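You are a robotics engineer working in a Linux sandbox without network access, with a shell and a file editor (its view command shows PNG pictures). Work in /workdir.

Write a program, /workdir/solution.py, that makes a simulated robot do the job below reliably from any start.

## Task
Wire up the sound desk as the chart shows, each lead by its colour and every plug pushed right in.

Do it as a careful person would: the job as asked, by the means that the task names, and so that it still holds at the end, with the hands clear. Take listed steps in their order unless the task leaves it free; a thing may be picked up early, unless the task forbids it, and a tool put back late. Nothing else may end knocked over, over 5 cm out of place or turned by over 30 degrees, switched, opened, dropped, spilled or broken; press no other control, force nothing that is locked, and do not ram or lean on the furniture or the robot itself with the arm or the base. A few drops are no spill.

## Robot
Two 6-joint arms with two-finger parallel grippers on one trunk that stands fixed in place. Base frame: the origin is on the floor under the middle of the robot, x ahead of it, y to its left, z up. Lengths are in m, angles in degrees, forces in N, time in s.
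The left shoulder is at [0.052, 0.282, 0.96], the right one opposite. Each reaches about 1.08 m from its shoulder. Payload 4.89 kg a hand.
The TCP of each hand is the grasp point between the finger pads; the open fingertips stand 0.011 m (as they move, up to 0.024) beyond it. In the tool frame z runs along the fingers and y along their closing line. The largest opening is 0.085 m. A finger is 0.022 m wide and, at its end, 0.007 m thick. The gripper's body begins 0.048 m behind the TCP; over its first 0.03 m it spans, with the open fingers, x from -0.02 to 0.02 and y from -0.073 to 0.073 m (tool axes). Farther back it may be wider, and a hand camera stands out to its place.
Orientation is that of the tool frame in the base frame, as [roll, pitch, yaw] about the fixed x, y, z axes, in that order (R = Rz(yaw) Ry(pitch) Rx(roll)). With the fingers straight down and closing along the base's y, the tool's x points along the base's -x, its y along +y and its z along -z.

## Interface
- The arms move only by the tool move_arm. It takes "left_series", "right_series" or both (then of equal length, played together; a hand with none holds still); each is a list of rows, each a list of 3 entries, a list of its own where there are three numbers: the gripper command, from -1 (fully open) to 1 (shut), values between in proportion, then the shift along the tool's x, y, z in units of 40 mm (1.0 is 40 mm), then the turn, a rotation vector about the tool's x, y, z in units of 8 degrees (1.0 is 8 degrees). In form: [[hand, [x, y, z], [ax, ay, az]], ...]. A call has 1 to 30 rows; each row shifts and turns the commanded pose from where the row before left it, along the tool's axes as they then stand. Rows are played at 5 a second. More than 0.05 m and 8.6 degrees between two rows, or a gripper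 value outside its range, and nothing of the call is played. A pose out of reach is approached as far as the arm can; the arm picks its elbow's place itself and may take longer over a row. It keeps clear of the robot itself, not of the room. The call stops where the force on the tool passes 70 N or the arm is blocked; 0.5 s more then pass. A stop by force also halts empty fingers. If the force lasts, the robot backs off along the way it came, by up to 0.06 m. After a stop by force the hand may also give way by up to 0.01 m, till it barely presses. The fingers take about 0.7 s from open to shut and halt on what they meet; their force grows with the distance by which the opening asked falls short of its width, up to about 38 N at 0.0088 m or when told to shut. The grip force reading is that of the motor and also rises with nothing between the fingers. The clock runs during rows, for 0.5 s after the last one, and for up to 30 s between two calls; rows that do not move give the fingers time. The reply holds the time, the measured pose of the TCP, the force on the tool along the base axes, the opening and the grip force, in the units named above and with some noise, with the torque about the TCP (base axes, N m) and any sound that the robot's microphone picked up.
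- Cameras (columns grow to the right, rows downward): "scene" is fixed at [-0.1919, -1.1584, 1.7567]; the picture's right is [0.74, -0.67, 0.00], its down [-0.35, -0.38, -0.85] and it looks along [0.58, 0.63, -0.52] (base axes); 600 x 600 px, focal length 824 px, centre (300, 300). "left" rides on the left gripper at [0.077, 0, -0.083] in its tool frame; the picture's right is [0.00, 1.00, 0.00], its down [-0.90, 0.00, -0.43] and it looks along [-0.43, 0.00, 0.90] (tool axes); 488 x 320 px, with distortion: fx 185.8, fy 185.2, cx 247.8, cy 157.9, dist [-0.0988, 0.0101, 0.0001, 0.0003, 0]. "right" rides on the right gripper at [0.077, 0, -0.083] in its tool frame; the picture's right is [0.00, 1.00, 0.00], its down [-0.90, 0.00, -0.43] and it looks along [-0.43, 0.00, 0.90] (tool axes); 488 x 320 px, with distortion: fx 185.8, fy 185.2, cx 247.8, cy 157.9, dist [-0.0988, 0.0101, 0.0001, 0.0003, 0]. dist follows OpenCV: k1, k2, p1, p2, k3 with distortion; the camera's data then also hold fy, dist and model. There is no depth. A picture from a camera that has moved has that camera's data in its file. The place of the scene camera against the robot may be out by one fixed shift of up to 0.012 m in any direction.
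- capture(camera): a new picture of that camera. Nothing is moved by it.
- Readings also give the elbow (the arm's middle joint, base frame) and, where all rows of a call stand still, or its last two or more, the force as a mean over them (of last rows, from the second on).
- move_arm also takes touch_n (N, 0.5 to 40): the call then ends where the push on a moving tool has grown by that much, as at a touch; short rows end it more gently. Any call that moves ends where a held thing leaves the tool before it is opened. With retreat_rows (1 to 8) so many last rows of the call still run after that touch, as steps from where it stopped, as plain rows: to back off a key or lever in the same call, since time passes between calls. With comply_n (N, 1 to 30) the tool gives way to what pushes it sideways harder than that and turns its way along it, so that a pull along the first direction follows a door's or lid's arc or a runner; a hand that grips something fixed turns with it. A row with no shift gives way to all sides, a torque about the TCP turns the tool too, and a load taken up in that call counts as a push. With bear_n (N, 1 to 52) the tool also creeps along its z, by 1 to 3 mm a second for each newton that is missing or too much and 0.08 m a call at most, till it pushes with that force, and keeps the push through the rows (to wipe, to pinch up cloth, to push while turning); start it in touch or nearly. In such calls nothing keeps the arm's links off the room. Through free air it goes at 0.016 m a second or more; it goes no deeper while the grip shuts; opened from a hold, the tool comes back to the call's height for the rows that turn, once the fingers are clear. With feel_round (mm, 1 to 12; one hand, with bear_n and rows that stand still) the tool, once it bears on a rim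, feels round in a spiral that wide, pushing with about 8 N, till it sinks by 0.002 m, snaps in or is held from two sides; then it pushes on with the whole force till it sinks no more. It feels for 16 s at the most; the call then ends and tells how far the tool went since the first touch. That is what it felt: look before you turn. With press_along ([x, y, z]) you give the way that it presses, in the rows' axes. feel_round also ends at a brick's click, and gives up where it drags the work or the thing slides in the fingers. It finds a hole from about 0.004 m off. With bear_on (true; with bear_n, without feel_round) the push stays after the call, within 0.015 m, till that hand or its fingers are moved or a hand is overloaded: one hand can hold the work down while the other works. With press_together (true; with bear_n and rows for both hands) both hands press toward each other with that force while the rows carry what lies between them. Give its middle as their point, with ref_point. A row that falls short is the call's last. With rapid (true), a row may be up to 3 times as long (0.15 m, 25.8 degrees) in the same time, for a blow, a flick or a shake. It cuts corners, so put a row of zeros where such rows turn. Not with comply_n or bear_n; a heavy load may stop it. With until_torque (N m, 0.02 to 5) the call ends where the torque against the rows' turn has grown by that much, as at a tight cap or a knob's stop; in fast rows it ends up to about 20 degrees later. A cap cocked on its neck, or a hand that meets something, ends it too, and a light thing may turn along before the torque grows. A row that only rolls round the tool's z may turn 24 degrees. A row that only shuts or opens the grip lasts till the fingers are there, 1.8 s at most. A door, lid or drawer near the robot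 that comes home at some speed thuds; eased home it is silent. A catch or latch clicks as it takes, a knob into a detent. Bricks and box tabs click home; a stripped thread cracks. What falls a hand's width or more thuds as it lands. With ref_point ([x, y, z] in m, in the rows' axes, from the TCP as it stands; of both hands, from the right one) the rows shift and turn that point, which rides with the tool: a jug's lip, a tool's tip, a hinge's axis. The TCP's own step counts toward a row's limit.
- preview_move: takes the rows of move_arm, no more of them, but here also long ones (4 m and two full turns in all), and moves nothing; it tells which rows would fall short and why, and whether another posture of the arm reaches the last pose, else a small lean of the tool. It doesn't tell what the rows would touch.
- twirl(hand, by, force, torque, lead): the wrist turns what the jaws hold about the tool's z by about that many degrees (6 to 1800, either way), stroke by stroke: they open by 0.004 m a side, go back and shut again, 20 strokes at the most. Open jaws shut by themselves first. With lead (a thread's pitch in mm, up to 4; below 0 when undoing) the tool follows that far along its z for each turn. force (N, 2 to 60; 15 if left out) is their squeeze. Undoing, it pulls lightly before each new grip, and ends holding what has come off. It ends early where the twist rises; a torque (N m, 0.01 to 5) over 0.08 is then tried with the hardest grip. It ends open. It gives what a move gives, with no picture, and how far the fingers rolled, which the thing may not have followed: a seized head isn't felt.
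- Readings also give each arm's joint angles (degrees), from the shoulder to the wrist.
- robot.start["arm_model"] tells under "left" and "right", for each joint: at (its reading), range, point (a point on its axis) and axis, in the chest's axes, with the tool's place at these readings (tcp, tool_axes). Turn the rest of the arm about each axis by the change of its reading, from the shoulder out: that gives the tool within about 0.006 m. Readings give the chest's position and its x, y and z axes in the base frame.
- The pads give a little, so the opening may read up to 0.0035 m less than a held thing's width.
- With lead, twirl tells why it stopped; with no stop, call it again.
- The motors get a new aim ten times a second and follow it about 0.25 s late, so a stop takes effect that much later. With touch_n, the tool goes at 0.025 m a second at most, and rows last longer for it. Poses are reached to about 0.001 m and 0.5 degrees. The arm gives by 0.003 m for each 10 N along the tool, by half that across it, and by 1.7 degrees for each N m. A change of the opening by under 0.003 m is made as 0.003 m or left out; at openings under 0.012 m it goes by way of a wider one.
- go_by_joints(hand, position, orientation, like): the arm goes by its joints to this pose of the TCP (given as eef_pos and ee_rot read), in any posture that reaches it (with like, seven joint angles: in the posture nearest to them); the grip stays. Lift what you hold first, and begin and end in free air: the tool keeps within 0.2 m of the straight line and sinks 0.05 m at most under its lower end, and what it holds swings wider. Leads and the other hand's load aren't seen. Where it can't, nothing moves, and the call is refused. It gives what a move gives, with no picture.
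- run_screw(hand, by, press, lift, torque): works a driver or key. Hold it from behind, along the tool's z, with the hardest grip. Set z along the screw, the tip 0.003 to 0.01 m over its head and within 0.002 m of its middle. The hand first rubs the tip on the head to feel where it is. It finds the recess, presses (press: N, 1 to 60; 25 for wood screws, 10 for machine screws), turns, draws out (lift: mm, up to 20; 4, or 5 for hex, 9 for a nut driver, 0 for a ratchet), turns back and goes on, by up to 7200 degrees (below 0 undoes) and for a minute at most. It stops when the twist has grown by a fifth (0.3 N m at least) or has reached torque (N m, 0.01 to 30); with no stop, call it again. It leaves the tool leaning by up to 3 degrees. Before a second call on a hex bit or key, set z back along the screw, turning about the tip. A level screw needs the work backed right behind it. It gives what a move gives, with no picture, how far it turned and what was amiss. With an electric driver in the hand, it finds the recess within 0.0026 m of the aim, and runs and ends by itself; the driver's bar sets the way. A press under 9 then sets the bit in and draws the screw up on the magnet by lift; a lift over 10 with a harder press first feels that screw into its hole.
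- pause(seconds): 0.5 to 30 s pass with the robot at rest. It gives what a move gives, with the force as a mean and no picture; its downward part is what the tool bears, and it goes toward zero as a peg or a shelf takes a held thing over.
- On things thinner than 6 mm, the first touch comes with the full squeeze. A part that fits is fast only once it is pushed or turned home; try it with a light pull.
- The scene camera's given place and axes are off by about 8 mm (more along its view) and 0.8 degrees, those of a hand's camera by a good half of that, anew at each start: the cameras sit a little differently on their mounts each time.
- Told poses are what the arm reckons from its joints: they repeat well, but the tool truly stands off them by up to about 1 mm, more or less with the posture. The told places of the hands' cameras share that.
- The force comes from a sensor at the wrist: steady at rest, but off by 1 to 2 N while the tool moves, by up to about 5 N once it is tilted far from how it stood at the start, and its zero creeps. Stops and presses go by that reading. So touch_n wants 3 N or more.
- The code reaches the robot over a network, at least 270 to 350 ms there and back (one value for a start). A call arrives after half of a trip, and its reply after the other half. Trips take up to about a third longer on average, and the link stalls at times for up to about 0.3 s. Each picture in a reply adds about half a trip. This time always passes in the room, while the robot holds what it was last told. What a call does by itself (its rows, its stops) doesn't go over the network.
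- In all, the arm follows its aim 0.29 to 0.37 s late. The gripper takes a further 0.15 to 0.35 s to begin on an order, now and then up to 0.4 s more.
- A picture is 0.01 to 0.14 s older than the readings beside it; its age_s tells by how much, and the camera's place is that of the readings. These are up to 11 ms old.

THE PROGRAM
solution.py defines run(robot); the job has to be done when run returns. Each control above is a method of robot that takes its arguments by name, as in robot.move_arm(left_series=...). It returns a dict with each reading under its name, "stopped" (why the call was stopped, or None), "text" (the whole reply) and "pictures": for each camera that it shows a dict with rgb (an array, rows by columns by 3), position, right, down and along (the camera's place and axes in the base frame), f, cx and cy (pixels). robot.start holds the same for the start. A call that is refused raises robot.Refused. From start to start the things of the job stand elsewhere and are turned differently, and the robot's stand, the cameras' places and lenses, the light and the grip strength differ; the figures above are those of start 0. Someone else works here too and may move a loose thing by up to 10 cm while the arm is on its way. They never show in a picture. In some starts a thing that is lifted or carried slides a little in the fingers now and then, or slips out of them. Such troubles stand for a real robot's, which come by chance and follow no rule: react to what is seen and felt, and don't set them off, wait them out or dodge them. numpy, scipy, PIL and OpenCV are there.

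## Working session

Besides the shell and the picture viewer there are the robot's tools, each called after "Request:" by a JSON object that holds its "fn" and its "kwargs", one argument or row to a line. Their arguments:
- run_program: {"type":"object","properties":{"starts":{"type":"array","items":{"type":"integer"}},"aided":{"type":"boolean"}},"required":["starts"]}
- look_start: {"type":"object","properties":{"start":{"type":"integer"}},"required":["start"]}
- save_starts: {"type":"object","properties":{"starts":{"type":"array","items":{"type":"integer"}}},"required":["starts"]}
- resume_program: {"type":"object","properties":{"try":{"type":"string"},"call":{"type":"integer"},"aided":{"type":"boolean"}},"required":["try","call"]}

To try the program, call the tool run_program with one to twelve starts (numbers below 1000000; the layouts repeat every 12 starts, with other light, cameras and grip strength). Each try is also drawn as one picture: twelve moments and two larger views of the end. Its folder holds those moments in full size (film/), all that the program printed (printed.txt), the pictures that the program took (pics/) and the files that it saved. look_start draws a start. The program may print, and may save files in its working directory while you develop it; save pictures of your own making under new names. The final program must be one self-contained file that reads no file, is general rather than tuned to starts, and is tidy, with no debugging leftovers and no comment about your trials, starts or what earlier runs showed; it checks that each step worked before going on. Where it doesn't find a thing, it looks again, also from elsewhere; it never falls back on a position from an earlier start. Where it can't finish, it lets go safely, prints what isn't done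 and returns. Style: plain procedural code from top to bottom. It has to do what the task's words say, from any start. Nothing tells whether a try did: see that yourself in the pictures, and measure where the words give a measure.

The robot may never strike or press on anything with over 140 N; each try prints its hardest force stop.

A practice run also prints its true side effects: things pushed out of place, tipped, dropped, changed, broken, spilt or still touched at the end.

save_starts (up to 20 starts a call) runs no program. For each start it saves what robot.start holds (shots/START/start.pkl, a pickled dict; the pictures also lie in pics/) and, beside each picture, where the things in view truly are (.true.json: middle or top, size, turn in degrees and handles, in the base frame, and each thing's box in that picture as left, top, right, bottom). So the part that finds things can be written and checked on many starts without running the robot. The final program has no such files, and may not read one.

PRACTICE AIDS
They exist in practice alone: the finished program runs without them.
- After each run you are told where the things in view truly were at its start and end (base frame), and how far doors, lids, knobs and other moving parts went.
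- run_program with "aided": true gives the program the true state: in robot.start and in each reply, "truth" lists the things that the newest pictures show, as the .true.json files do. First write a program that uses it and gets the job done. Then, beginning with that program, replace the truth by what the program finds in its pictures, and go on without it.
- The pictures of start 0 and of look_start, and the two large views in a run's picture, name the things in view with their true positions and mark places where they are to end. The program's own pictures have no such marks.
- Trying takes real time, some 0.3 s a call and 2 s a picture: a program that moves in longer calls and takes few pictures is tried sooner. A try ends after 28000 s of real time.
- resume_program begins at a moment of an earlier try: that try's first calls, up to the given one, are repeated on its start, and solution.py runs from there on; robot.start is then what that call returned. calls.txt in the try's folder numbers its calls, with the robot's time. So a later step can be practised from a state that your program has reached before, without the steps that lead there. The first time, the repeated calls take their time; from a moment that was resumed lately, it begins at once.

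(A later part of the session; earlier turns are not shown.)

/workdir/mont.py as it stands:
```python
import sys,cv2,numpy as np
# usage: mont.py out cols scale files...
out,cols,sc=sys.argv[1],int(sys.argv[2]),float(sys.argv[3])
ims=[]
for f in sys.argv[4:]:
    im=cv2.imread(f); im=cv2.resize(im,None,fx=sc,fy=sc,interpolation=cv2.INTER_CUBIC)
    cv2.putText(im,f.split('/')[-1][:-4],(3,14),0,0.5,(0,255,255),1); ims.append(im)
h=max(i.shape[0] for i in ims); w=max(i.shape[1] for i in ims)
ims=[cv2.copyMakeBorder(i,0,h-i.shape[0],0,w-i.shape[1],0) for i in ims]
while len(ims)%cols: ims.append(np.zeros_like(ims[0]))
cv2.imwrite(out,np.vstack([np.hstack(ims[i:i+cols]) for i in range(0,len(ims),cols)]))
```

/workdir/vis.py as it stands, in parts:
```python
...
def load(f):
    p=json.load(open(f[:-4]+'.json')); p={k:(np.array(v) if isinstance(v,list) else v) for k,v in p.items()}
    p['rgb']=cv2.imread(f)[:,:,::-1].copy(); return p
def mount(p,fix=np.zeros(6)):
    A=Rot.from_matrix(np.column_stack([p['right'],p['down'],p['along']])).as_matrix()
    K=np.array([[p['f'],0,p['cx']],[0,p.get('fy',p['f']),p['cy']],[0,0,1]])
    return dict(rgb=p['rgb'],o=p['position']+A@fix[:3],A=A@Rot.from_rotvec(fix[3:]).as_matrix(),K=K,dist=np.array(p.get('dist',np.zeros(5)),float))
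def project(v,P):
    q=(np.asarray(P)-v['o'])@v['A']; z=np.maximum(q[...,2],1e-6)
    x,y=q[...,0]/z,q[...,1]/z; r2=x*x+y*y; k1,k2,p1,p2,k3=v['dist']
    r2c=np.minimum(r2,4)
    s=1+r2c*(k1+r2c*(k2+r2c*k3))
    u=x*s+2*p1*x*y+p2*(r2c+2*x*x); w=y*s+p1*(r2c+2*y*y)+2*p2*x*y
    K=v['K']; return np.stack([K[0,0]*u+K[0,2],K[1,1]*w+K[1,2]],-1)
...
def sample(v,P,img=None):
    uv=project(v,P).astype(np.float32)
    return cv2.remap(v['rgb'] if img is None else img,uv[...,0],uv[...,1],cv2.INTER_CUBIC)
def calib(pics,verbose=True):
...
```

Request:
{"fn": "run_program", "kwargs": {
  "starts": [2,3,9,11]
}}

```text
start 2: the program ran to its end; ended at 60 s after 40 calls; force stops 0; side effects: none; picture: runs/003_start2/film.png
truly, at the start (base frame, m): yellow lead middle [0.856, -0.325, 0.747]; yellow plug middle [0.796, -0.145, 0.747], turned 0.0 degrees; yellow plug middle [0.897, -0.51, 0.747], turned -172.0 degrees; green lead middle [0.721, 0.209, 0.743]; green plug middle [0.724, 0.397, 0.747], turned -170.0 degrees; green plug middle [0.683, 0.022, 0.747], turned -7.0 degrees; blue lead middle [0.841, 0.177, 0.743]; blue plug middle [0.844, 0.37, 0.747], turned 179.0 degrees; blue plug middle [0.84, -0.016, 0.747], turned 0.0 degrees; red lead middle [0.657, -0.234, 0.743]; red plug middle [0.629, -0.042, 0.747], turned 8.0 degrees; red plug middle [0.682, -0.425, 0.747], turned -173.0 degrees; purple lead middle [0.707, 0.21, 0.745]; purple plug middle [0.68, 0.402, 0.747], turned -175.0 degrees; purple plug middle [0.745, 0.021, 0.747], turned 13.0 degrees; studio speaker middle [0.901, -0.265, 0.81], turned -87.0 degrees
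truly, at the end (base frame, m): yellow lead middle [0.856, -0.325, 0.747]; yellow plug middle [0.796, -0.145, 0.747], turned 0.0 degrees; yellow plug middle [0.897, -0.51, 0.747], turned -172.0 degrees; green lead middle [0.721, 0.209, 0.743]; green plug middle [0.724, 0.397, 0.747], turned -170.0 degrees; green plug middle [0.683, 0.022, 0.747], turned -7.0 degrees; blue lead middle [0.841, 0.177, 0.743]; blue plug middle [0.844, 0.37, 0.747], turned 179.0 degrees; blue plug middle [0.84, -0.016, 0.747], turned 0.0 degrees; red lead middle [0.657, -0.234, 0.743]; red plug middle [0.629, -0.042, 0.747], turned 8.0 degrees; red plug middle [0.682, -0.425, 0.747], turned -173.0 degrees; purple lead middle [0.707, 0.21, 0.745]; purple plug middle [0.68, 0.402, 0.747], turned -175.0 degrees; purple plug middle [0.745, 0.021, 0.747], turned 13.0 degrees; studio speaker middle [0.901, -0.265, 0.81], turned -87.0 degrees

start 3: the program ran to its end; ended at 60 s after 40 calls; force stops 0; side effects: none; picture: runs/003_start3/film.png
truly, at the start (base frame, m): yellow lead middle [0.838, -0.174, 0.743]; yellow plug middle [0.789, 0.013, 0.747], turned 15.0 degrees; yellow plug middle [0.884, -0.361, 0.747], turned -166.0 degrees; green lead middle [0.641, 0.235, 0.743]; green plug middle [0.649, 0.428, 0.747], turned 1.0 degrees; green plug middle [0.634, 0.042, 0.747], turned 137.0 degrees; blue lead middle [0.825, 0.33, 0.743]; blue plug middle [0.849, 0.521, 0.747], turned 173.0 degrees; blue plug middle [0.803, 0.138, 0.747], turned -6.0 degrees; red lead middle [0.76, -0.195, 0.743]; red plug middle [0.706, -0.01, 0.747], turned 17.0 degrees; red plug middle [0.812, -0.381, 0.747], turned -165.0 degrees; purple lead middle [0.766, 0.353, 0.743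]; purple plug middle [0.775, 0.546, 0.747], turned -2.0 degrees; purple plug middle [0.756, 0.161, 0.747], turned 177.0 degrees
truly, at the end (base frame, m): yellow lead middle [0.838, -0.174, 0.743]; yellow plug middle [0.789, 0.013, 0.747], turned 15.0 degrees; yellow plug middle [0.884, -0.361, 0.747], turned -166.0 degrees; green lead middle [0.641, 0.235, 0.743]; green plug middle [0.649, 0.428, 0.747], turned 1.0 degrees; green plug middle [0.634, 0.042, 0.747], turned 137.0 degrees; blue lead middle [0.825, 0.33, 0.743]; blue plug middle [0.849, 0.521, 0.747], turned 173.0 degrees; blue plug middle [0.803, 0.138, 0.747], turned -6.0 degrees; red lead middle [0.76, -0.195, 0.743]; red plug middle [0.706, -0.01, 0.747], turned 17.0 degrees; red plug middle [0.812, -0.381, 0.747], turned -165.0 degrees; purple lead middle [0.766, 0.353, 0.743]; purple plug middle [0.775, 0.546, 0.747], turned -2.0 degrees; purple plug middle [0.756, 0.161, 0.747], turned 177.0 degrees; wireless receiver middle [0.92, 0.33, 0.802], turned -90.0 degrees

start 9: the program ran to its end; ended at 58 s after 40 calls; force stops 0; side effects: none; picture: runs/003_start9/film.png
truly, at the start (base frame, m): yellow lead middle [0.821, -0.317, 0.743]; yellow plug middle [0.805, -0.124, 0.747], turned 5.0 degrees; yellow plug middle [0.835, -0.509, 0.747], turned -176.0 degrees; green lead middle [0.622, 0.176, 0.743]; green plug middle [0.634, 0.369, 0.747], turned 0.0 degrees; green plug middle [0.61, -0.017, 0.747], turned 136.0 degrees; blue lead middle [0.818, 0.159, 0.743]; blue plug middle [0.822, 0.352, 0.747], turned 178.0 degrees; blue plug middle [0.816, -0.034, 0.747], turned 0.0 degrees; red lead middle [0.738, -0.272, 0.743]; red plug middle [0.71, -0.08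, 0.747], turned 9.0 degrees; red plug middle [0.764, -0.463, 0.747], turned -173.0 degrees; purple lead middle [0.841, 0.252, 0.743]; purple plug middle [0.849, 0.445, 0.747], turned -2.0 degrees; purple plug middle [0.833, 0.059, 0.747], turned 177.0 degrees; wireless receiver middle [0.9, 0.234, 0.802], turned -90.0 degrees
truly, at the end (base frame, m): yellow lead middle [0.821, -0.317, 0.743]; yellow plug middle [0.805, -0.124, 0.747], turned 5.0 degrees; yellow plug middle [0.835, -0.509, 0.747], turned -176.0 degrees; green lead middle [0.622, 0.176, 0.743]; green plug middle [0.634, 0.369, 0.747], turned 0.0 degrees; green plug middle [0.61, -0.017, 0.747], turned 136.0 degrees; blue lead middle [0.818, 0.159, 0.743]; blue plug middle [0.822, 0.352, 0.747], turned 178.0 degrees; blue plug middle [0.816, -0.034, 0.747], turned 0.0 degrees; red lead middle [0.738, -0.272, 0.743]; red plug middle [0.71, -0.08, 0.747], turned 9.0 degrees; red plug middle [0.764, -0.463, 0.747], turned -173.0 degrees; purple lead middle [0.841, 0.252, 0.743]; purple plug middle [0.849, 0.445, 0.747], turned -2.0 degrees; purple plug middle [0.833, 0.059, 0.747], turned 177.0 degrees; studio speaker middle [0.92, -0.263, 0.808], turned -90.0 degrees

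start 11: the program ran to its end; ended at 59 s after 40 calls; force stops 0; side effects: none; picture: runs/003_start11/film.png
truly, at the start (base frame, m): yellow lead middle [0.786, -0.394, 0.743]; yellow plug middle [0.77, -0.201, 0.747], turned 5.0 degrees; yellow plug middle [0.8, -0.586, 0.747], turned -176.0 degrees; green lead middle [0.657, 0.041, 0.743]; green plug middle [0.699, 0.229, 0.747], turned -9.0 degrees; green plug middle [0.615, -0.147, 0.747], turned 127.0 degrees; blue lead middle [0.804, 0.038, 0.743]; blue plug middle [0.802, 0.231, 0.747], turned -180.0 degrees; blue plug middle [0.808, -0.155, 0.747], turned 1.0 degrees; red lead middle [0.701, -0.278, 0.743]; red plug middle [0.71, -0.085, 0.747], turned -2.0 degrees; red plug middle [0.691, -0.47, 0.747], turned 177.0 degrees; purple lead middle [0.764, 0.157, 0.743]; purple plug middle [0.773, 0.349, 0.747], turned -2.0 degrees; purple plug middle [0.753, -0.036, 0.747], turned 176.0 degrees; studio speaker middle [0.92, -0.363, 0.808], turned -90.0 degrees
truly, at the end (base frame, m): yellow lead middle [0.786, -0.394, 0.743]; yellow plug middle [0.77, -0.201, 0.747], turned 5.0 degrees; yellow plug middle [0.8, -0.586, 0.747], turned -176.0 degrees; green lead middle [0.657, 0.041, 0.743]; green plug middle [0.699, 0.229, 0.747], turned -9.0 degrees; green plug middle [0.615, -0.147, 0.747], turned 127.0 degrees; blue lead middle [0.804, 0.038, 0.743]; blue plug middle [0.802, 0.231, 0.747], turned -180.0 degrees; blue plug middle [0.808, -0.155, 0.747], turned 1.0 degrees; red lead middle [0.701, -0.278, 0.743]; red plug middle [0.71, -0.085, 0.747], turned -2.0 degrees; red plug middle [0.691, -0.47, 0.747], turned 177.0 degrees; purple lead middle [0.764, 0.157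, 0.743]; purple plug middle [0.773, 0.349, 0.747], turned -2.0 degrees; purple plug middle [0.753, -0.036, 0.747], turned 176.0 degrees; studio speaker middle [0.92, -0.363, 0.808], turned -90.0 degrees
```

```bash
ls /workdir/runs /workdir/runs/*start2
```

```text
/workdir/runs:
002_start4
003_start11
003_start2
003_start3
003_start9

/workdir/runs/003_start2:
calls.txt
film
film.png
log.pkl
pics
printed.txt
solution.py
```

```bash
cd /workdir; cat > t1.py <<'EOF'
import pickle,sys
from vis import *
for s in [2,3,9,11]:
    log=pickle.load(open(f'runs/003_start{s}/log.pkl','rb'))
    for h in ['left','right']:
        L=[l for l in log if l[0]==h]
        fix,P=calib([l[2] for l in L[:8]])
        calib([l[2] for l in L[:5]])
        # mount in tool frame
        st=L[0][1]; R=Rot.from_euler('xyz',st[h+'_ee_rot'],degrees=True).as_matrix(); v=mount(L[0][2])
        print('  told mount',((v['o']-st[h+'_eef_pos'])@R*1000).round(1), L[0][2]['f'],L[0][2]['dist'],L[0][2]['cx'],L[0][2]['cy'])
        pickle.dump((fix,P),open(f'runs/003_start{s}/fix_{h}.pkl','wb'))
EOF
time python3 t1.py; cd runs/003_start9/pics; python3 /workdir/mont.py /workdir/v/a.png 3 1.2 $(ls *left.png | tail -10 | head -9)
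```

```text
1453 matches; med 0.183 fix [-3.3   4.78  1.65] [ 0.236  0.067 -0.346] sd [0.17 0.2  0.19 0.38 0.44 0.28]
960 matches; med 0.162 fix [-2.83  4.43  2.19] [ 0.228  0.035 -0.453] sd [0.21 0.29 0.27 0.52 0.5  0.42]
  told mount [ 76.3  -0.7 -83.2] 185.8 [-0.0988  0.0101  0.0001  0.0003  0.    ] 247.8 157.9
1669 matches; med 0.165 fix [-0.18 -2.75  0.46] [-0.489  0.02   0.67 ] sd [0.21 0.21 0.17 0.41 0.51 0.29]
884 matches; med 0.157 fix [-0.05 -3.1   0.09] [-0.503  0.008  0.618] sd [0.32 0.46 0.24 0.59 0.74 0.71]
  told mount [ 77.2  -0.7 -82.9] 185.8 [-0.0988  0.0101  0.0001  0.0003  0.    ] 247.8 157.9
1614 matches; med 0.17 fix [ 1.   -2.1  -0.99] [0.102 0.088 0.564] sd [0.19 0.21 0.2  0.38 0.47 0.25]
952 matches; med 0.172 fix [ 0.84 -2.56 -0.6 ] [0.065 0.124 0.562] sd [0.24 0.27 0.27 0.51 0.59 0.49]
  told mount [ 75.8  -0.7 -83. ] 185.8 [-0.0988  0.0101  0.0001  0.0003  0.    ] 247.8 157.9
828 matches; med 0.245 fix [ 0.47  1.52 -6.15] [-0.397 -0.15  -0.007] sd [0.27 0.34 0.25 0.48 0.61 0.4 ]
395 matches; med 0.234 fix [ 0.01  2.64 -6.61] [-0.385 -0.12  -0.081] sd [0.48 1.12 0.47 1.23 0.86 1.73]
  told mount [ 76.4  -0.3 -82.8] 185.8 [-0.0988  0.0101  0.0001  0.0003  0.    ] 247.8 157.9
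1216 matches; med 0.181 fix [ 0.13  4.72 -6.08] [-0.298  0.035 -0.155] sd [0.18 0.24 0.22 0.47 0.46 0.32]
840 matches; med 0.17 fix [ 0.25  4.45 -5.74] [-0.31   0.041 -0.229] sd [0.21 0.32 0.29 0.62 0.51 0.45]
  told mount [ 77.7  -0.8 -83.5] 185.8 [-0.0988  0.0101  0.0001  0.0003  0.    ] 247.8 157.9
1370 matches; med 0.168 fix [ 1.68  1.68 -4.94] [-0.493  0.047  0.613] sd [0.22 0.22 0.18 0.43 0.53 0.29]
770 matches; med 0.154 fix [ 1.51  2.09 -5.46] [-0.44   0.061  0.583] sd [0.36 0.55 0.27 0.7  0.83 0.78]
  told mount [ 77.7  -0.  -82.9] 185.8 [-0.0988  0.0101  0.0001  0.0003  0.    ] 247.8 157.9
1424 matches; med 0.184 fix [ 0.11 -0.31 -4.42] [0.414 0.017 0.35 ] sd [0.18 0.25 0.25 0.45 0.37 0.31]
953 matches; med 0.173 fix [ 0.17 -1.11 -3.59] [0.345 0.006 0.328] sd [0.2  0.33 0.37 0.57 0.43 0.48]
  told mount [ 76.2   1.2 -83.2] 185.8 [-0.0988  0.0101  0.0001  0.0003  0.    ] 247.8 157.9
1658 matches; med 0.164 fix [-2.75  2.45  7.29] [ 0.085 -0.11   0.508] sd [0.24 0.26 0.2  0.52 0.6  0.31]
886 matches; med 0.155 fix [-2.82  2.66  7.04] [ 0.084 -0.099  0.439] sd [0.32 0.48 0.26 0.66 0.8  0.76]
  told mount [ 76.6   0.4 -82.9] 185.8 [-0.0988  0.0101  0.0001  0.0003  0.    ] 247.8 157.9
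real	0m16.107s
user	0m23.780s
sys	0m0.942s
```

View /workdir/v/a.png

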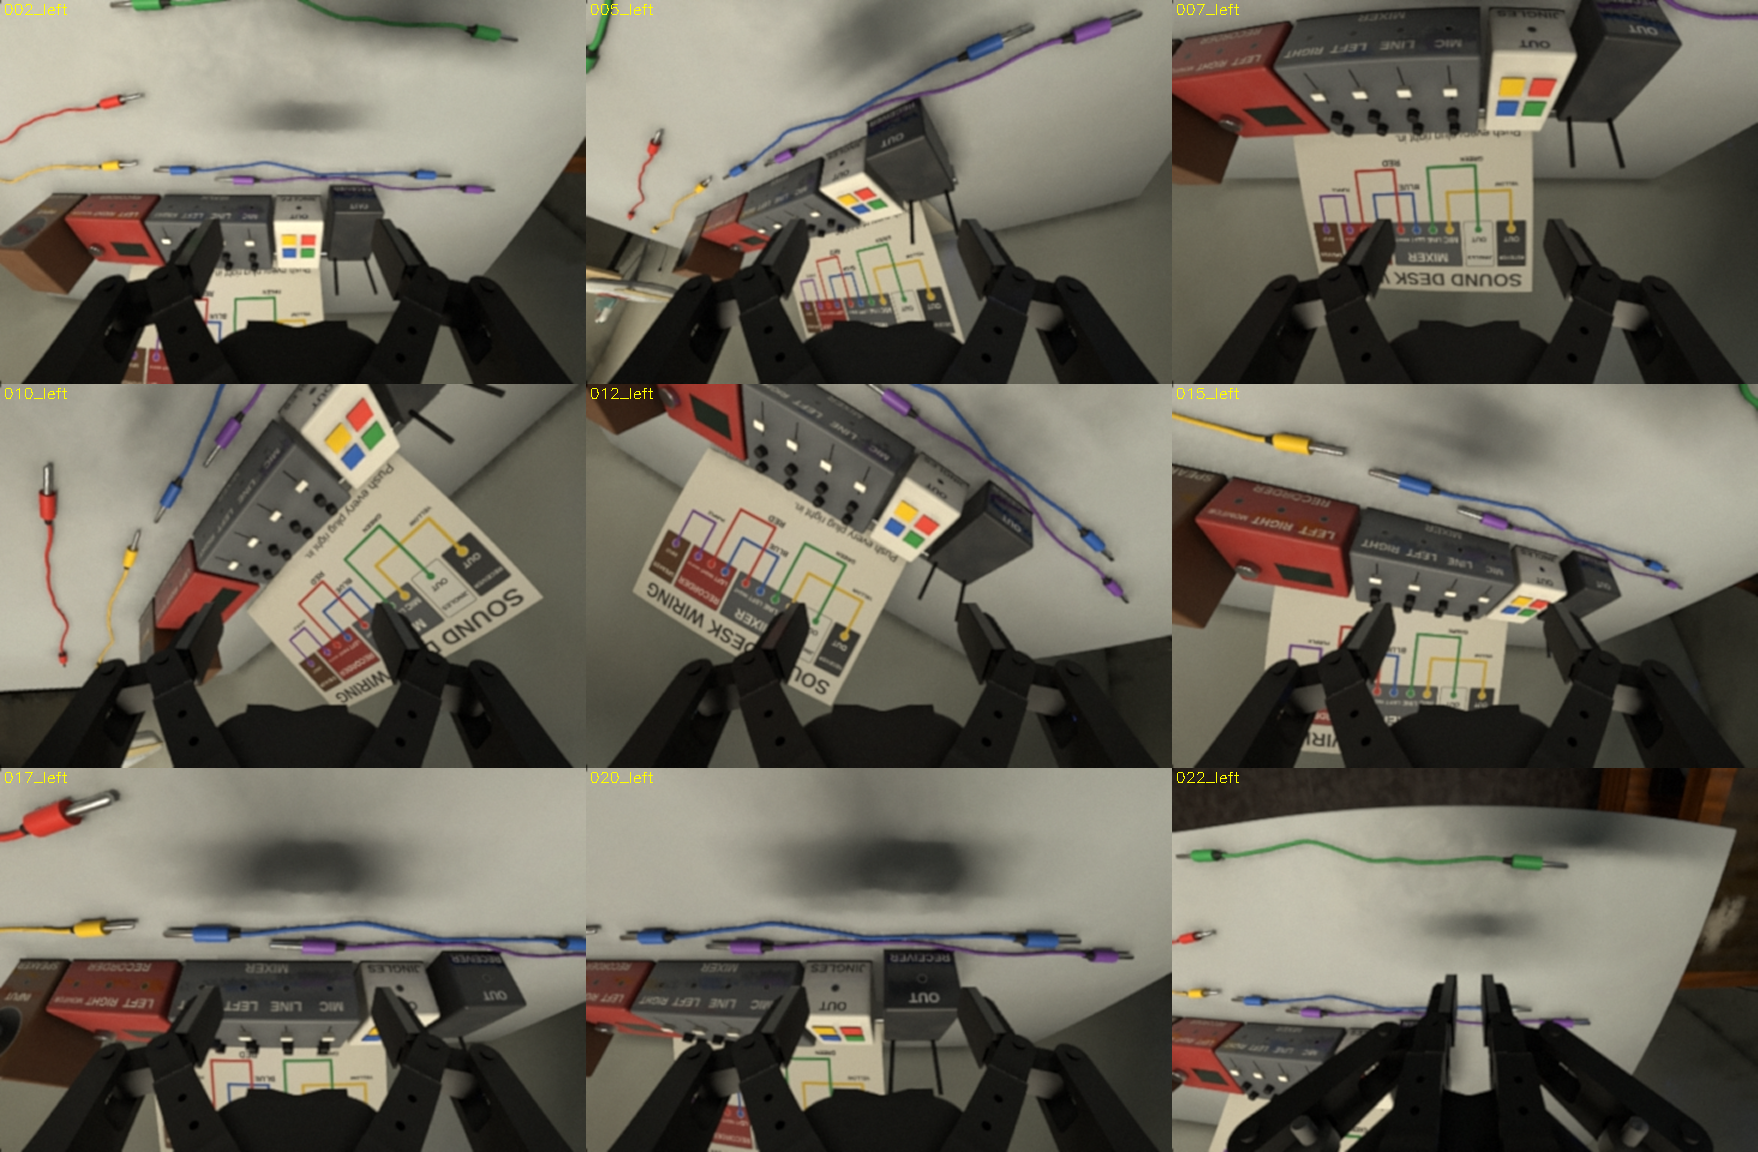

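```bash
cd /workdir
cat > t2.py <<'EOF'
import pickle,sys
from vis import *
ims=[];faces=[]
for s in [2,3,9,11]:
    log=pickle.load(open(f'runs/003_start{s}/log.pkl','rb'))
    for h in ['left','right']:
        L=[l for l in log if l[0]==h]
        fix,P=pickle.load(open(f'runs/003_start{s}/fix_{h}.pkl','rb'))
        st=L[8][1]; R=Rot.from_euler('xyz',st[h+'_ee_rot'],degrees=True).as_matrix(); v=mount(L[8][2],fix)
        Y,Z=np.meshgrid(np.arange(-20,20,0.2),np.arange(35,-20,-0.2))
        Q=np.stack([11+0*Y,Y,Z],-1)/1000@R.T+st[h+'_eef_pos']
        im=sample(v,Q); g=im.mean(2)
        row=g[75]; t=(row.max()+row.min())/2; e=np.where(np.diff((row>t)*1))[0]
        col=g[:,50]; t=(col.max()+col.min())/2; e2=np.where(np.diff((col>t)*1))[0]
        print(s,h,st[h+'_width'],'edges y',(-20+0.2*(e+.5)).round(1),'tip',35-0.2*(e2[:1]+.5))
        ims.append(im)
        if s in (11,2):
            v=mount(L[6][2],fix)
            th=np.radians(3 if s==2 else 0)
            Y,Z=np.meshgrid(np.arange(0.3,-0.42,-0.0004),np.arange(0.83,0.73,-0.0004))
            faces.append(sample(v,np.stack([0.865-np.tan(th)*Y,Y,Z],-1)))
cv2.imwrite('v/a.png',np.hstack(ims)[:,:,::-1])
cv2.imwrite('v/b.png',np.vstack(faces)[:,:,::-1])
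EOF
python3 t2.py
```

```text
2 left 0.0144 edges y [-14.1 -13.5  -9.9  -8.3   6.3  12.7] tip [19.7]
2 right 0.0136 edges y [-13.3  -7.1   6.5  13.3] tip [19.3]
3 left 0.0144 edges y [-19.7 -18.9 -11.7  -7.7  -5.9  -4.7   4.7   5.3   6.1  12.1  14.1  14.9] tip [34.3]
3 right 0.0139 edges y [-6.5 -3.7 -2.3  1.1  1.9  5.3  5.7  6.9  9.1  9.7 10.7 11.5 13.9] tip [18.7]
9 left 0.014 edges y [-14.7  -8.5   5.9  12.3] tip [21.9]
9 right 0.0144 edges y [-14.3  -7.5   6.7  13.1] tip [20.7]
11 left 0.0144 edges y [-11.5  -9.9  -9.3  -8.3   7.9  14.3] tip [19.1]
11 right 0.0144 edges y [-19.5   3.5   3.9  11.5] tip [18.3]
```

View /workdir/v/b.png

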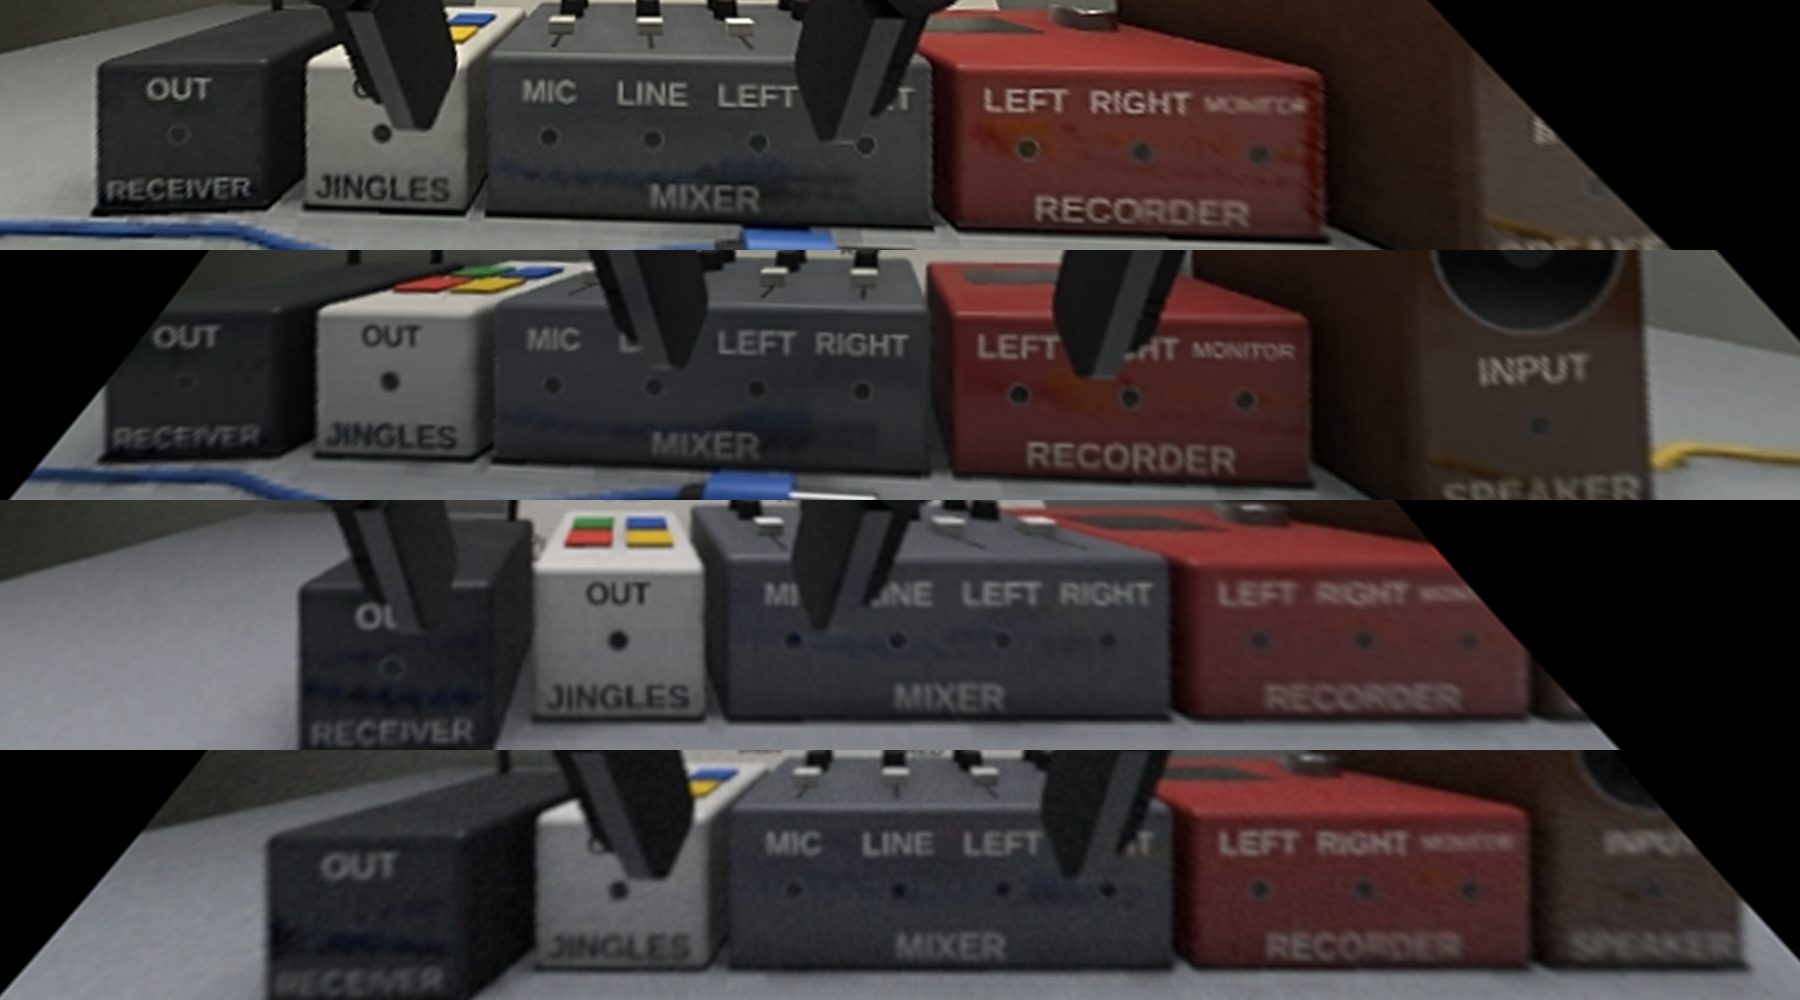

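```bash
cd /workdir; cat > t3.py <<'EOF'
import pickle,sys
from vis import *
def views(s):
    log=pickle.load(open(f'runs/003_start{s}/log.pkl','rb')); V=[]
    for h in ['left','right']:
        L=[l for l in log if l[0]==h]
        fix,P=pickle.load(open(f'runs/003_start{s}/fix_{h}.pkl','rb'))
        for l in L:
            v=mount(l[2],fix); st=l[1]; R=Rot.from_euler('xyz',st[h+'_ee_rot'],degrees=True).as_matrix()
            v['tcp']=np.array(st[h+'_eef_pos']); v['R']=R; v['width']=st[h+'_width']; v['hand']=h
            V.append(v)
    return V
if __name__=='__main__':
  V=views(2)
  print([(((v['o']-v['tcp'])@v['R'])*1000).round(1) for v in V[:10]])
  for s,sh in [(2,0),(3,0.1),(9,0),(11,-0.1)]:
    V=views(s)
    for h in ['left','right']:
        fix,P=pickle.load(open(f'runs/003_start{s}/fix_{h}.pkl','rb'))
        m=(P[:,2]>0.745)&(P[:,2]<0.798)&(abs(P[:,0]-0.86)<0.025)
        out=[]
        for a,b in [(0.2,0.27),(0.12,0.19),(0.02,0.11),(-0.07,0.02),(-0.21,-0.08),(-0.3,-0.22)]:
            q=P[m&(P[:,1]>a+sh)&(P[:,1]<b+sh)]
            out.append((len(q),round(float(np.median(q[:,0])),4) if len(q) else 0))
        c=P[(P[:,0]>1.0)&(P[:,2]>0.8)&(P[:,2]<1.05)&(abs(P[:,1]-sh)<0.2)]
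        A=np.c_[np.ones(len(c)),c[:,1],c[:,2]-0.74]; r=least_squares(lambda w:A@w-c[:,0],[1,0,0.5],loss='cauchy',f_scale=0.002)
        print(s,h,out,'chart',r.x.round(3),np.percentile(c,[1,99],axis=0).round(3).tolist())
EOF
python3 t3.py
```

```text
[array([ 71.3,  -4. , -83.8]), array([ 71.6,  -4. , -83.4]), array([ 71.8,  -3.6, -83.5]), array([ 71. ,  -4. , -83.8]), array([ 71.8,  -3.9, -83.4]), array([ 72. ,  -3.9, -84. ]), array([ 71.4,  -4.2, -83.8]), array([ 72. ,  -4.6, -83.8]), array([ 71.6,  -4.2, -83.8]), array([ 72.1,  -4.7, -83.7])]
2 left [(24, 0.8601), (29, 0.8643), (34, 0.8649), (12, 0.8647), (27, 0.865), (4, 0.8448)] chart [1.039 0.15  0.593] [[1.046, -0.182, 0.803], [1.213, 0.165, 0.992]]
2 right [(4, 0.8644), (35, 0.8647), (16, 0.8647), (31, 0.8645), (53, 0.8646), (14, 0.8452)] chart [1.039 0.155 0.587] [[1.066, -0.199, 0.802], [1.202, 0.164, 0.993]]
3 left [(11, 0.8658), (21, 0.8654), (29, 0.8654), (31, 0.8653), (60, 0.865), (11, 0.8579)] chart [1.024 0.036 0.586] [[1.06, 0.022, 0.801], [1.187, 0.293, 0.995]]
3 right [(0, 0), (2, 0.867), (6, 0.8654), (26, 0.8659), (40, 0.8654), (30, 0.8582)] chart [1.026 0.04  0.578] [[1.071, 0.032, 0.801], [1.178, 0.297, 0.993]]
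9 left [(7, 0.8437), (35, 0.8634), (30, 0.8636), (30, 0.8635), (26, 0.8643), (6, 0.8635)] chart [ 1.033 -0.11   0.596] [[1.034, -0.192, 0.802], [1.192, 0.184, 0.999]]
9 right [(2, 0.8425), (38, 0.8638), (15, 0.864), (34, 0.8637), (48, 0.8638), (27, 0.864)] chart [ 1.035 -0.11   0.588] [[1.064, -0.196, 0.801], [1.197, 0.187, 0.992]]
11 left [(17, 0.8444), (59, 0.8656), (20, 0.8656), (24, 0.8661), (2, 0.8663), (2, 0.8637)] chart [1.027 0.025 0.581] [[1.059, -0.261, 0.801], [1.204, 0.1, 0.992]]
11 right [(4, 0.8463), (20, 0.8661), (18, 0.8661), (17, 0.8655), (31, 0.8657), (5, 0.8645)] chart [1.028 0.028 0.58 ] [[1.061, -0.229, 0.802], [1.174, 0.088, 0.992]]
```

```bash
cd /workdir; cat > t4.py <<'EOF'
from t3 import *
def gripper_mask(v):
    w=v['width']/2; tip=0.024-0.013*(w/0.0425)**2
    m=np.zeros(v['rgb'].shape[:2],np.uint8)
    for s in (1,-1):
        for pts in ([(x,s*y,z) for x in (-.013,.013) for y in (w-.002,w+.012) for z in (tip+.001,tip-.042)],
                    [(x,s*y,tip-.038) for x in (-.017,.017) for y in (w+.003,w+.03)]+[(x,s*y,-.085) for x in (-.021,.021) for y in (0.0,.08)],
                    [(x,s*y,z) for x in (-.03,.021) for y in (0,.04) for z in (-.052,-.09)]):
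            P=np.array(pts); P=np.concatenate([P[:,None]*t+P[None]*(1-t) for t in (0.25,.5)]).reshape(-1,3)
            cv2.fillConvexPoly(m,cv2.convexHull(project(v,P@v['R'].T+v['tcp']).astype(np.int32)),1)
    return m
if __name__=='__main__':
  rows=[]
  for s,sh,xs in [(2,0,[0.8615,0.8645,0.8647,0.8648,0.845]),(11,-0.1,[0.845,0.8658,0.8658,0.8658,0.8655])]:
    V=views(s)
    Y,Z=np.meshgrid(np.arange(0.28,-0.32,-0.0003)+sh,np.arange(0.815,0.735,-0.0003))
    X=np.select([Y-sh>0.192,Y-sh>0.113,Y-sh>-0.074,Y-sh>-0.217],xs[:4],xs[4])
    acc=0;W=0
    for v in V:
        P=np.stack([X,Y,Z],-1); uv=project(v,P)
        ok=(sample(v,P,gripper_mask(v)*255)==0)&(uv[...,0]>3)&(uv[...,0]<484)&(uv[...,1]>3)&(uv[...,1]<316)
        J=np.linalg.norm(np.gradient(uv,axis=0),axis=2)*np.linalg.norm(np.gradient(uv,axis=1),axis=2)
        w=(ok*J**4)[...,None]; acc=acc+w*sample(v,P); W=W+w
    im=np.clip(acc/(W+1e-30)*1.6,0,255).astype(np.uint8)
    for y in np.arange(280,-320,-10):
        x=int(round((280-y)/0.3)); cv2.line(im,(x,0),(x,8 if y%50 else 16),(255,255,0),1)
        if y%50==0: cv2.putText(im,str(y),(x+2,26),0,0.4,(255,255,0),1)
    rows.append(im); cv2.imwrite(f'v/face{s}.png',im[:,:,::-1])
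  o=[]
  for v in (V[0],V[8]):
    a=v['rgb'].copy(); cv2.drawContours(a,cv2.findContours(gripper_mask(v),0,1)[0],-1,(255,0,255),1); o.append(a)
  o=np.hstack(o); o=cv2.copyMakeBorder(o,0,0,0,rows[0].shape[1]-o.shape[1],0)
  cv2.imwrite('v/b.png',np.vstack(rows+[o])[:,:,::-1])
EOF
python3 t4.py
```

```text
(no output)
```

View /workdir/v/b.png

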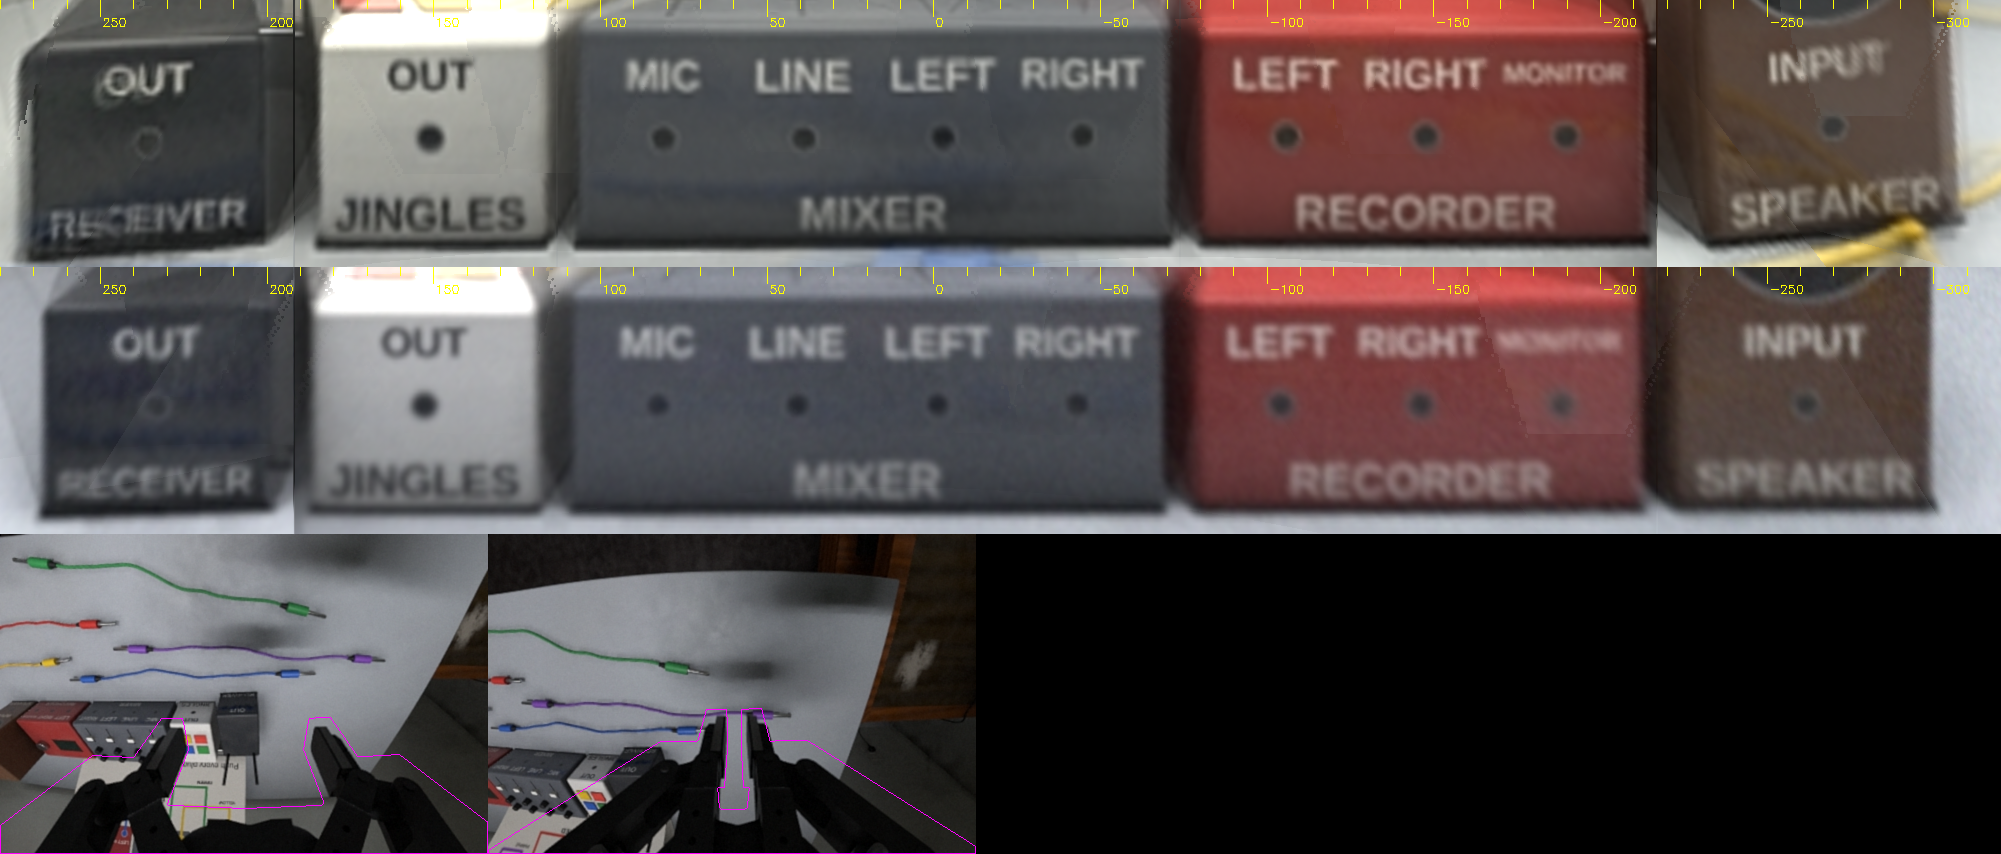

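```bash
cd /workdir
cat > t5.py <<'EOF'
from vis import *
import os
d='runs/002_start4/pics/'
fl=[load(f) for f in sorted(glob.glob(d+'*right.png'))]
fix,_=calib(fl)
rows=[]
for f,c,yaw in [('021_right',(0.781,-0.075),-88),('021_right',(0.815,-0.037),-91),('024_right',(0.828,-0.18),102)]:
    v=mount(load(d+f+'.png'),fix); a=np.array([np.cos(np.radians(yaw)),np.sin(np.radians(yaw)),0]); b=np.cross([0,0,1],a)
    S,T=np.meshgrid(np.arange(-50,50,0.08),np.arange(14,-14,-0.08))
    im=sample(v,np.array([*c,0.747])+S[...,None]*a/1000+T[...,None]*b/1000)
    for s in range(-50,50,5):
        x=int((s+50)/0.08); cv2.line(im,(x,0),(x,20),(255,255,0),1); cv2.putText(im,str(s),(x+2,30),0,0.4,(255,255,0),1)
    rows.append(im)
cv2.imwrite('v/b.png',np.vstack(rows)[:,:,::-1])
EOF
python3 t5.py
```

```text
260 matches; med 0.188 fix [-9.18  4.83  3.37] [0.404 0.279 0.376] sd [7.59 1.4  1.66 3.13 1.09 0.59]
```

View /workdir/v/b.png

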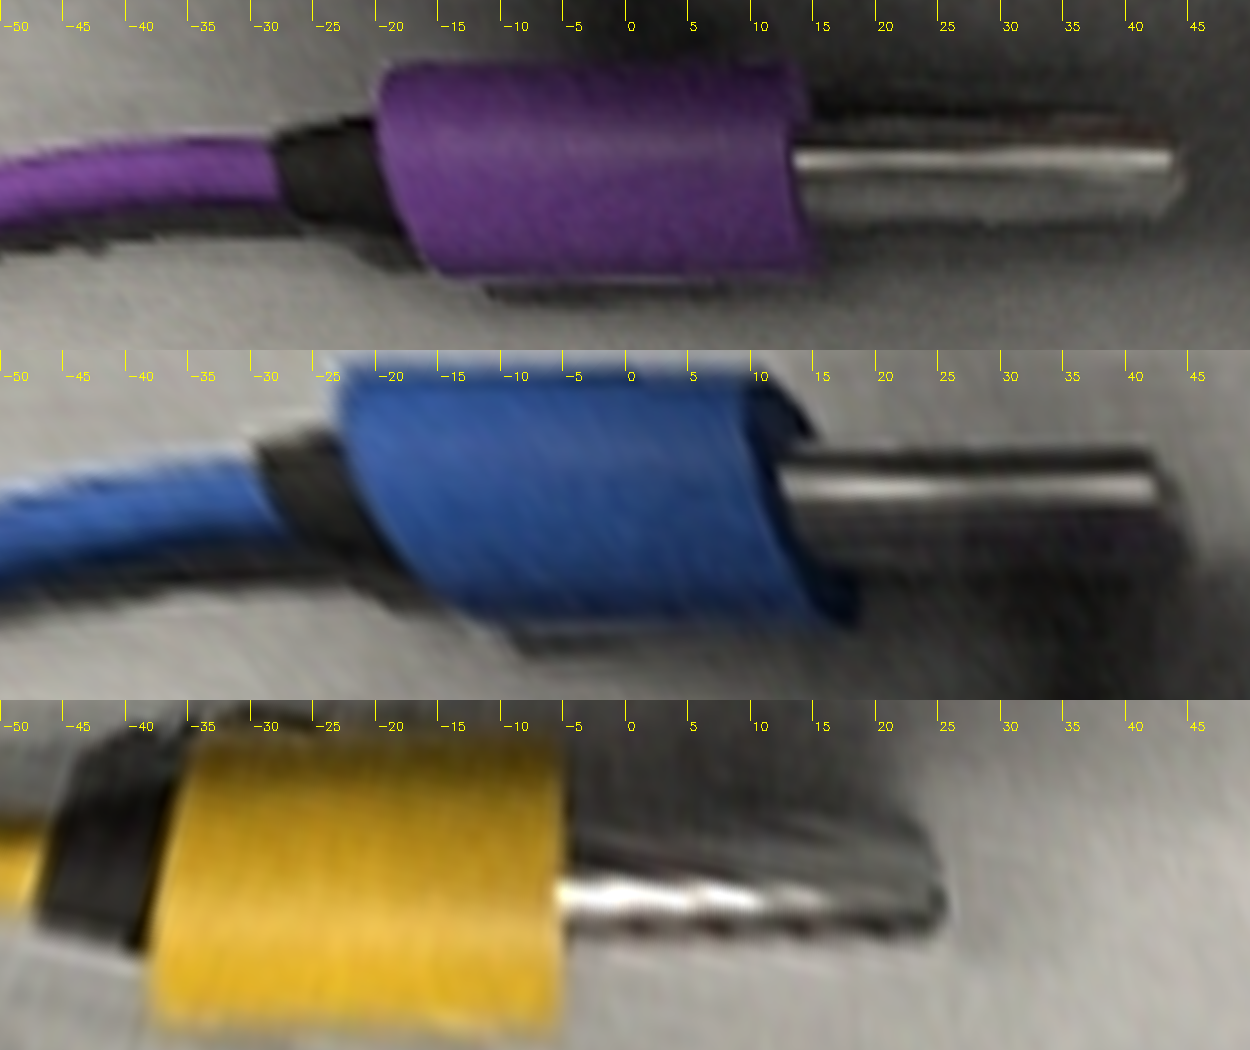

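```bash
cd /workdir
cat > exp_base.py <<'EOF'
import numpy as np, time, pickle
from scipy.spatial.transform import Rotation as Rot
np.set_printoptions(precision=4,suppress=True,linewidth=200)
def frame(yaw, tilt, spin=0):
    return (Rot.from_euler('z', yaw, degrees=True) * Rot.from_euler('y', 180 - tilt, degrees=True)* Rot.from_euler('z', spin, degrees=True)).as_matrix()
def pose(st, hand):
    return np.array(st[hand + '_eef_pos']), Rot.from_euler('xyz', st[hand + '_ee_rot'], degrees=True).as_matrix()
def rows_to(p0, R0, p1, R1, g, step=0.04, ang=8):
    rv = Rot.from_matrix(R0.T @ R1).as_rotvec()
    n = max(1, int(np.ceil(max(np.linalg.norm(p1 - p0) / step, np.degrees(np.linalg.norm(rv)) / ang))))
    rows = []
    for i in range(n):
        R = R0 @ Rot.from_rotvec(rv * i / n).as_matrix()
        rows.append([g, list(R.T @ (p1 - p0) / n / 0.04), list(np.degrees(rv) / n / 8)])
    return rows
S={}
def G(w): return 1-2*w/0.085
def show(tag,hand):
    st=S['st']; extra=[l for l in st['text'].split('\n') if not l.startswith(('left','right','chest','clock'))]
    print(tag,st['clock'],st[hand+'_eef_pos'],st[hand+'_ee_rot'],'F',st[hand+'_contact_force'],'M',st[hand+'_moment'],'w',st[hand+'_width'],st[hand+'_finger_force'],st['stopped'],extra)
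def go(hand,p,R,g,tag='go',step=0.04,still=0,**kw):
    p0,R0=pose(S['st'],hand)
    rows=rows_to(p0,R0,np.array(p),R,g,step)+[[g,[0,0,0],[0,0,0]]]*still
    while rows:
        S['st']=S['robot'].move_arm(**{hand+'_series':rows[:30]},**kw); rows=rows[30:]
    show(tag,hand)
def stay(hand,g,n,tag='stay',**kw):
    S['st']=S['robot'].move_arm(**{hand+'_series':[[g,[0,0,0],[0,0,0]]]*n},**kw); show(tag,hand)
def cap(c):
    r=S['robot'].capture(camera=c); S['truth']=r.get('truth'); return r
def plugs(col):
    T=S['truth']; return [t for t in T if t['name'].startswith(col)]
EOF
cat exp_base.py - > solution.py <<'EOF'
def run(robot):
    S['robot']=robot; S['st']=robot.start; S['truth']=robot.start['truth']
    h='left'
    R=frame(-90,20)
    go(h,[0.62,0.1,0.80],R,G(0.014),still=2)
    go(h,[0.62,0.1,0.75],R,G(0.014),'touch14',step=0.004,touch_n=3); stay(h,G(0.014),3)
    go(h,[0.62,0.1,0.78],R,G(0.03),still=4)
    go(h,[0.62,0.1,0.75],R,G(0.03),'touch30',step=0.004,touch_n=3); stay(h,G(0.03),3)
    go(h,[0.62,0.1,0.78],frame(-90,0),G(0.014),still=4)
    go(h,[0.62,0.1,0.75],frame(-90,0),G(0.014),'touch14 vertical',step=0.004,touch_n=3); stay(h,G(0.014),3)
    go(h,[0.62,0.1,0.82],R,G(0.03),still=4)
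    d=np.array([np.cos(np.radians(-92)),np.sin(np.radians(-92)),0]); R=frame(-92,20)
    b=np.array([0.681,-0.046,0.747])-0.0105*d
    off=0.0205
    p=b-0.002*d-off*R[:,2]+[0,0,0.001]
    go(h,p+[0,0,0.05],R,G(0.03),still=1); cap(h)
    go(h,p,R,G(0.03),'down',step=0.01,touch_n=4); cap(h)
    stay(h,1,1,'close'); stay(h,1,3,'close'); cap(h)
    p,R=pose(S['st'],h); tip=R.T@(b+0.0455*d-p); print('tip in tool',tip)
    go(h,p+[0,0,0.04],R,1,'lift',step=0.02); cap(h)
    R=frame(0,20); sock=np.array([0.865,-0.0095,0.774])
    go(h,sock+[-0.05,0,0.02]-R@tip,R,1,'carry',step=0.02); cap(h); cap('scene')
    go(h,sock+[-0.006,0,0]-R@tip,R,1,'pre',step=0.02,still=2); cap(h); 
    go(h,sock+[0.035,0,0]-R@tip,R,1,'in',step=0.002,touch_n=4); cap(h); stay(h,1,3)
    stay(h,1,5,'feel',bear_n=25,feel_round=5,press_along=list(R.T@[1,0,0])); cap(h); cap('scene')
    print(plugs('green'))
    p,R=pose(S['st'],h)
    go(h,p+[-0.004,0,0],R,1,'pull',step=0.001,touch_n=4); stay(h,1,3)
    stay(h,G(0.024),5,'open'); cap(h)
    p,R=pose(S['st'],h)
    go(h,p+[-0.02,0,0.08],R,G(0.024),'up',step=0.02); cap(h)
    go(h,[0.75,0.1,0.95],frame(0,10),-1); cap(h); cap('scene'); print(plugs('green'))
EOF
```

```text
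(no output)
```

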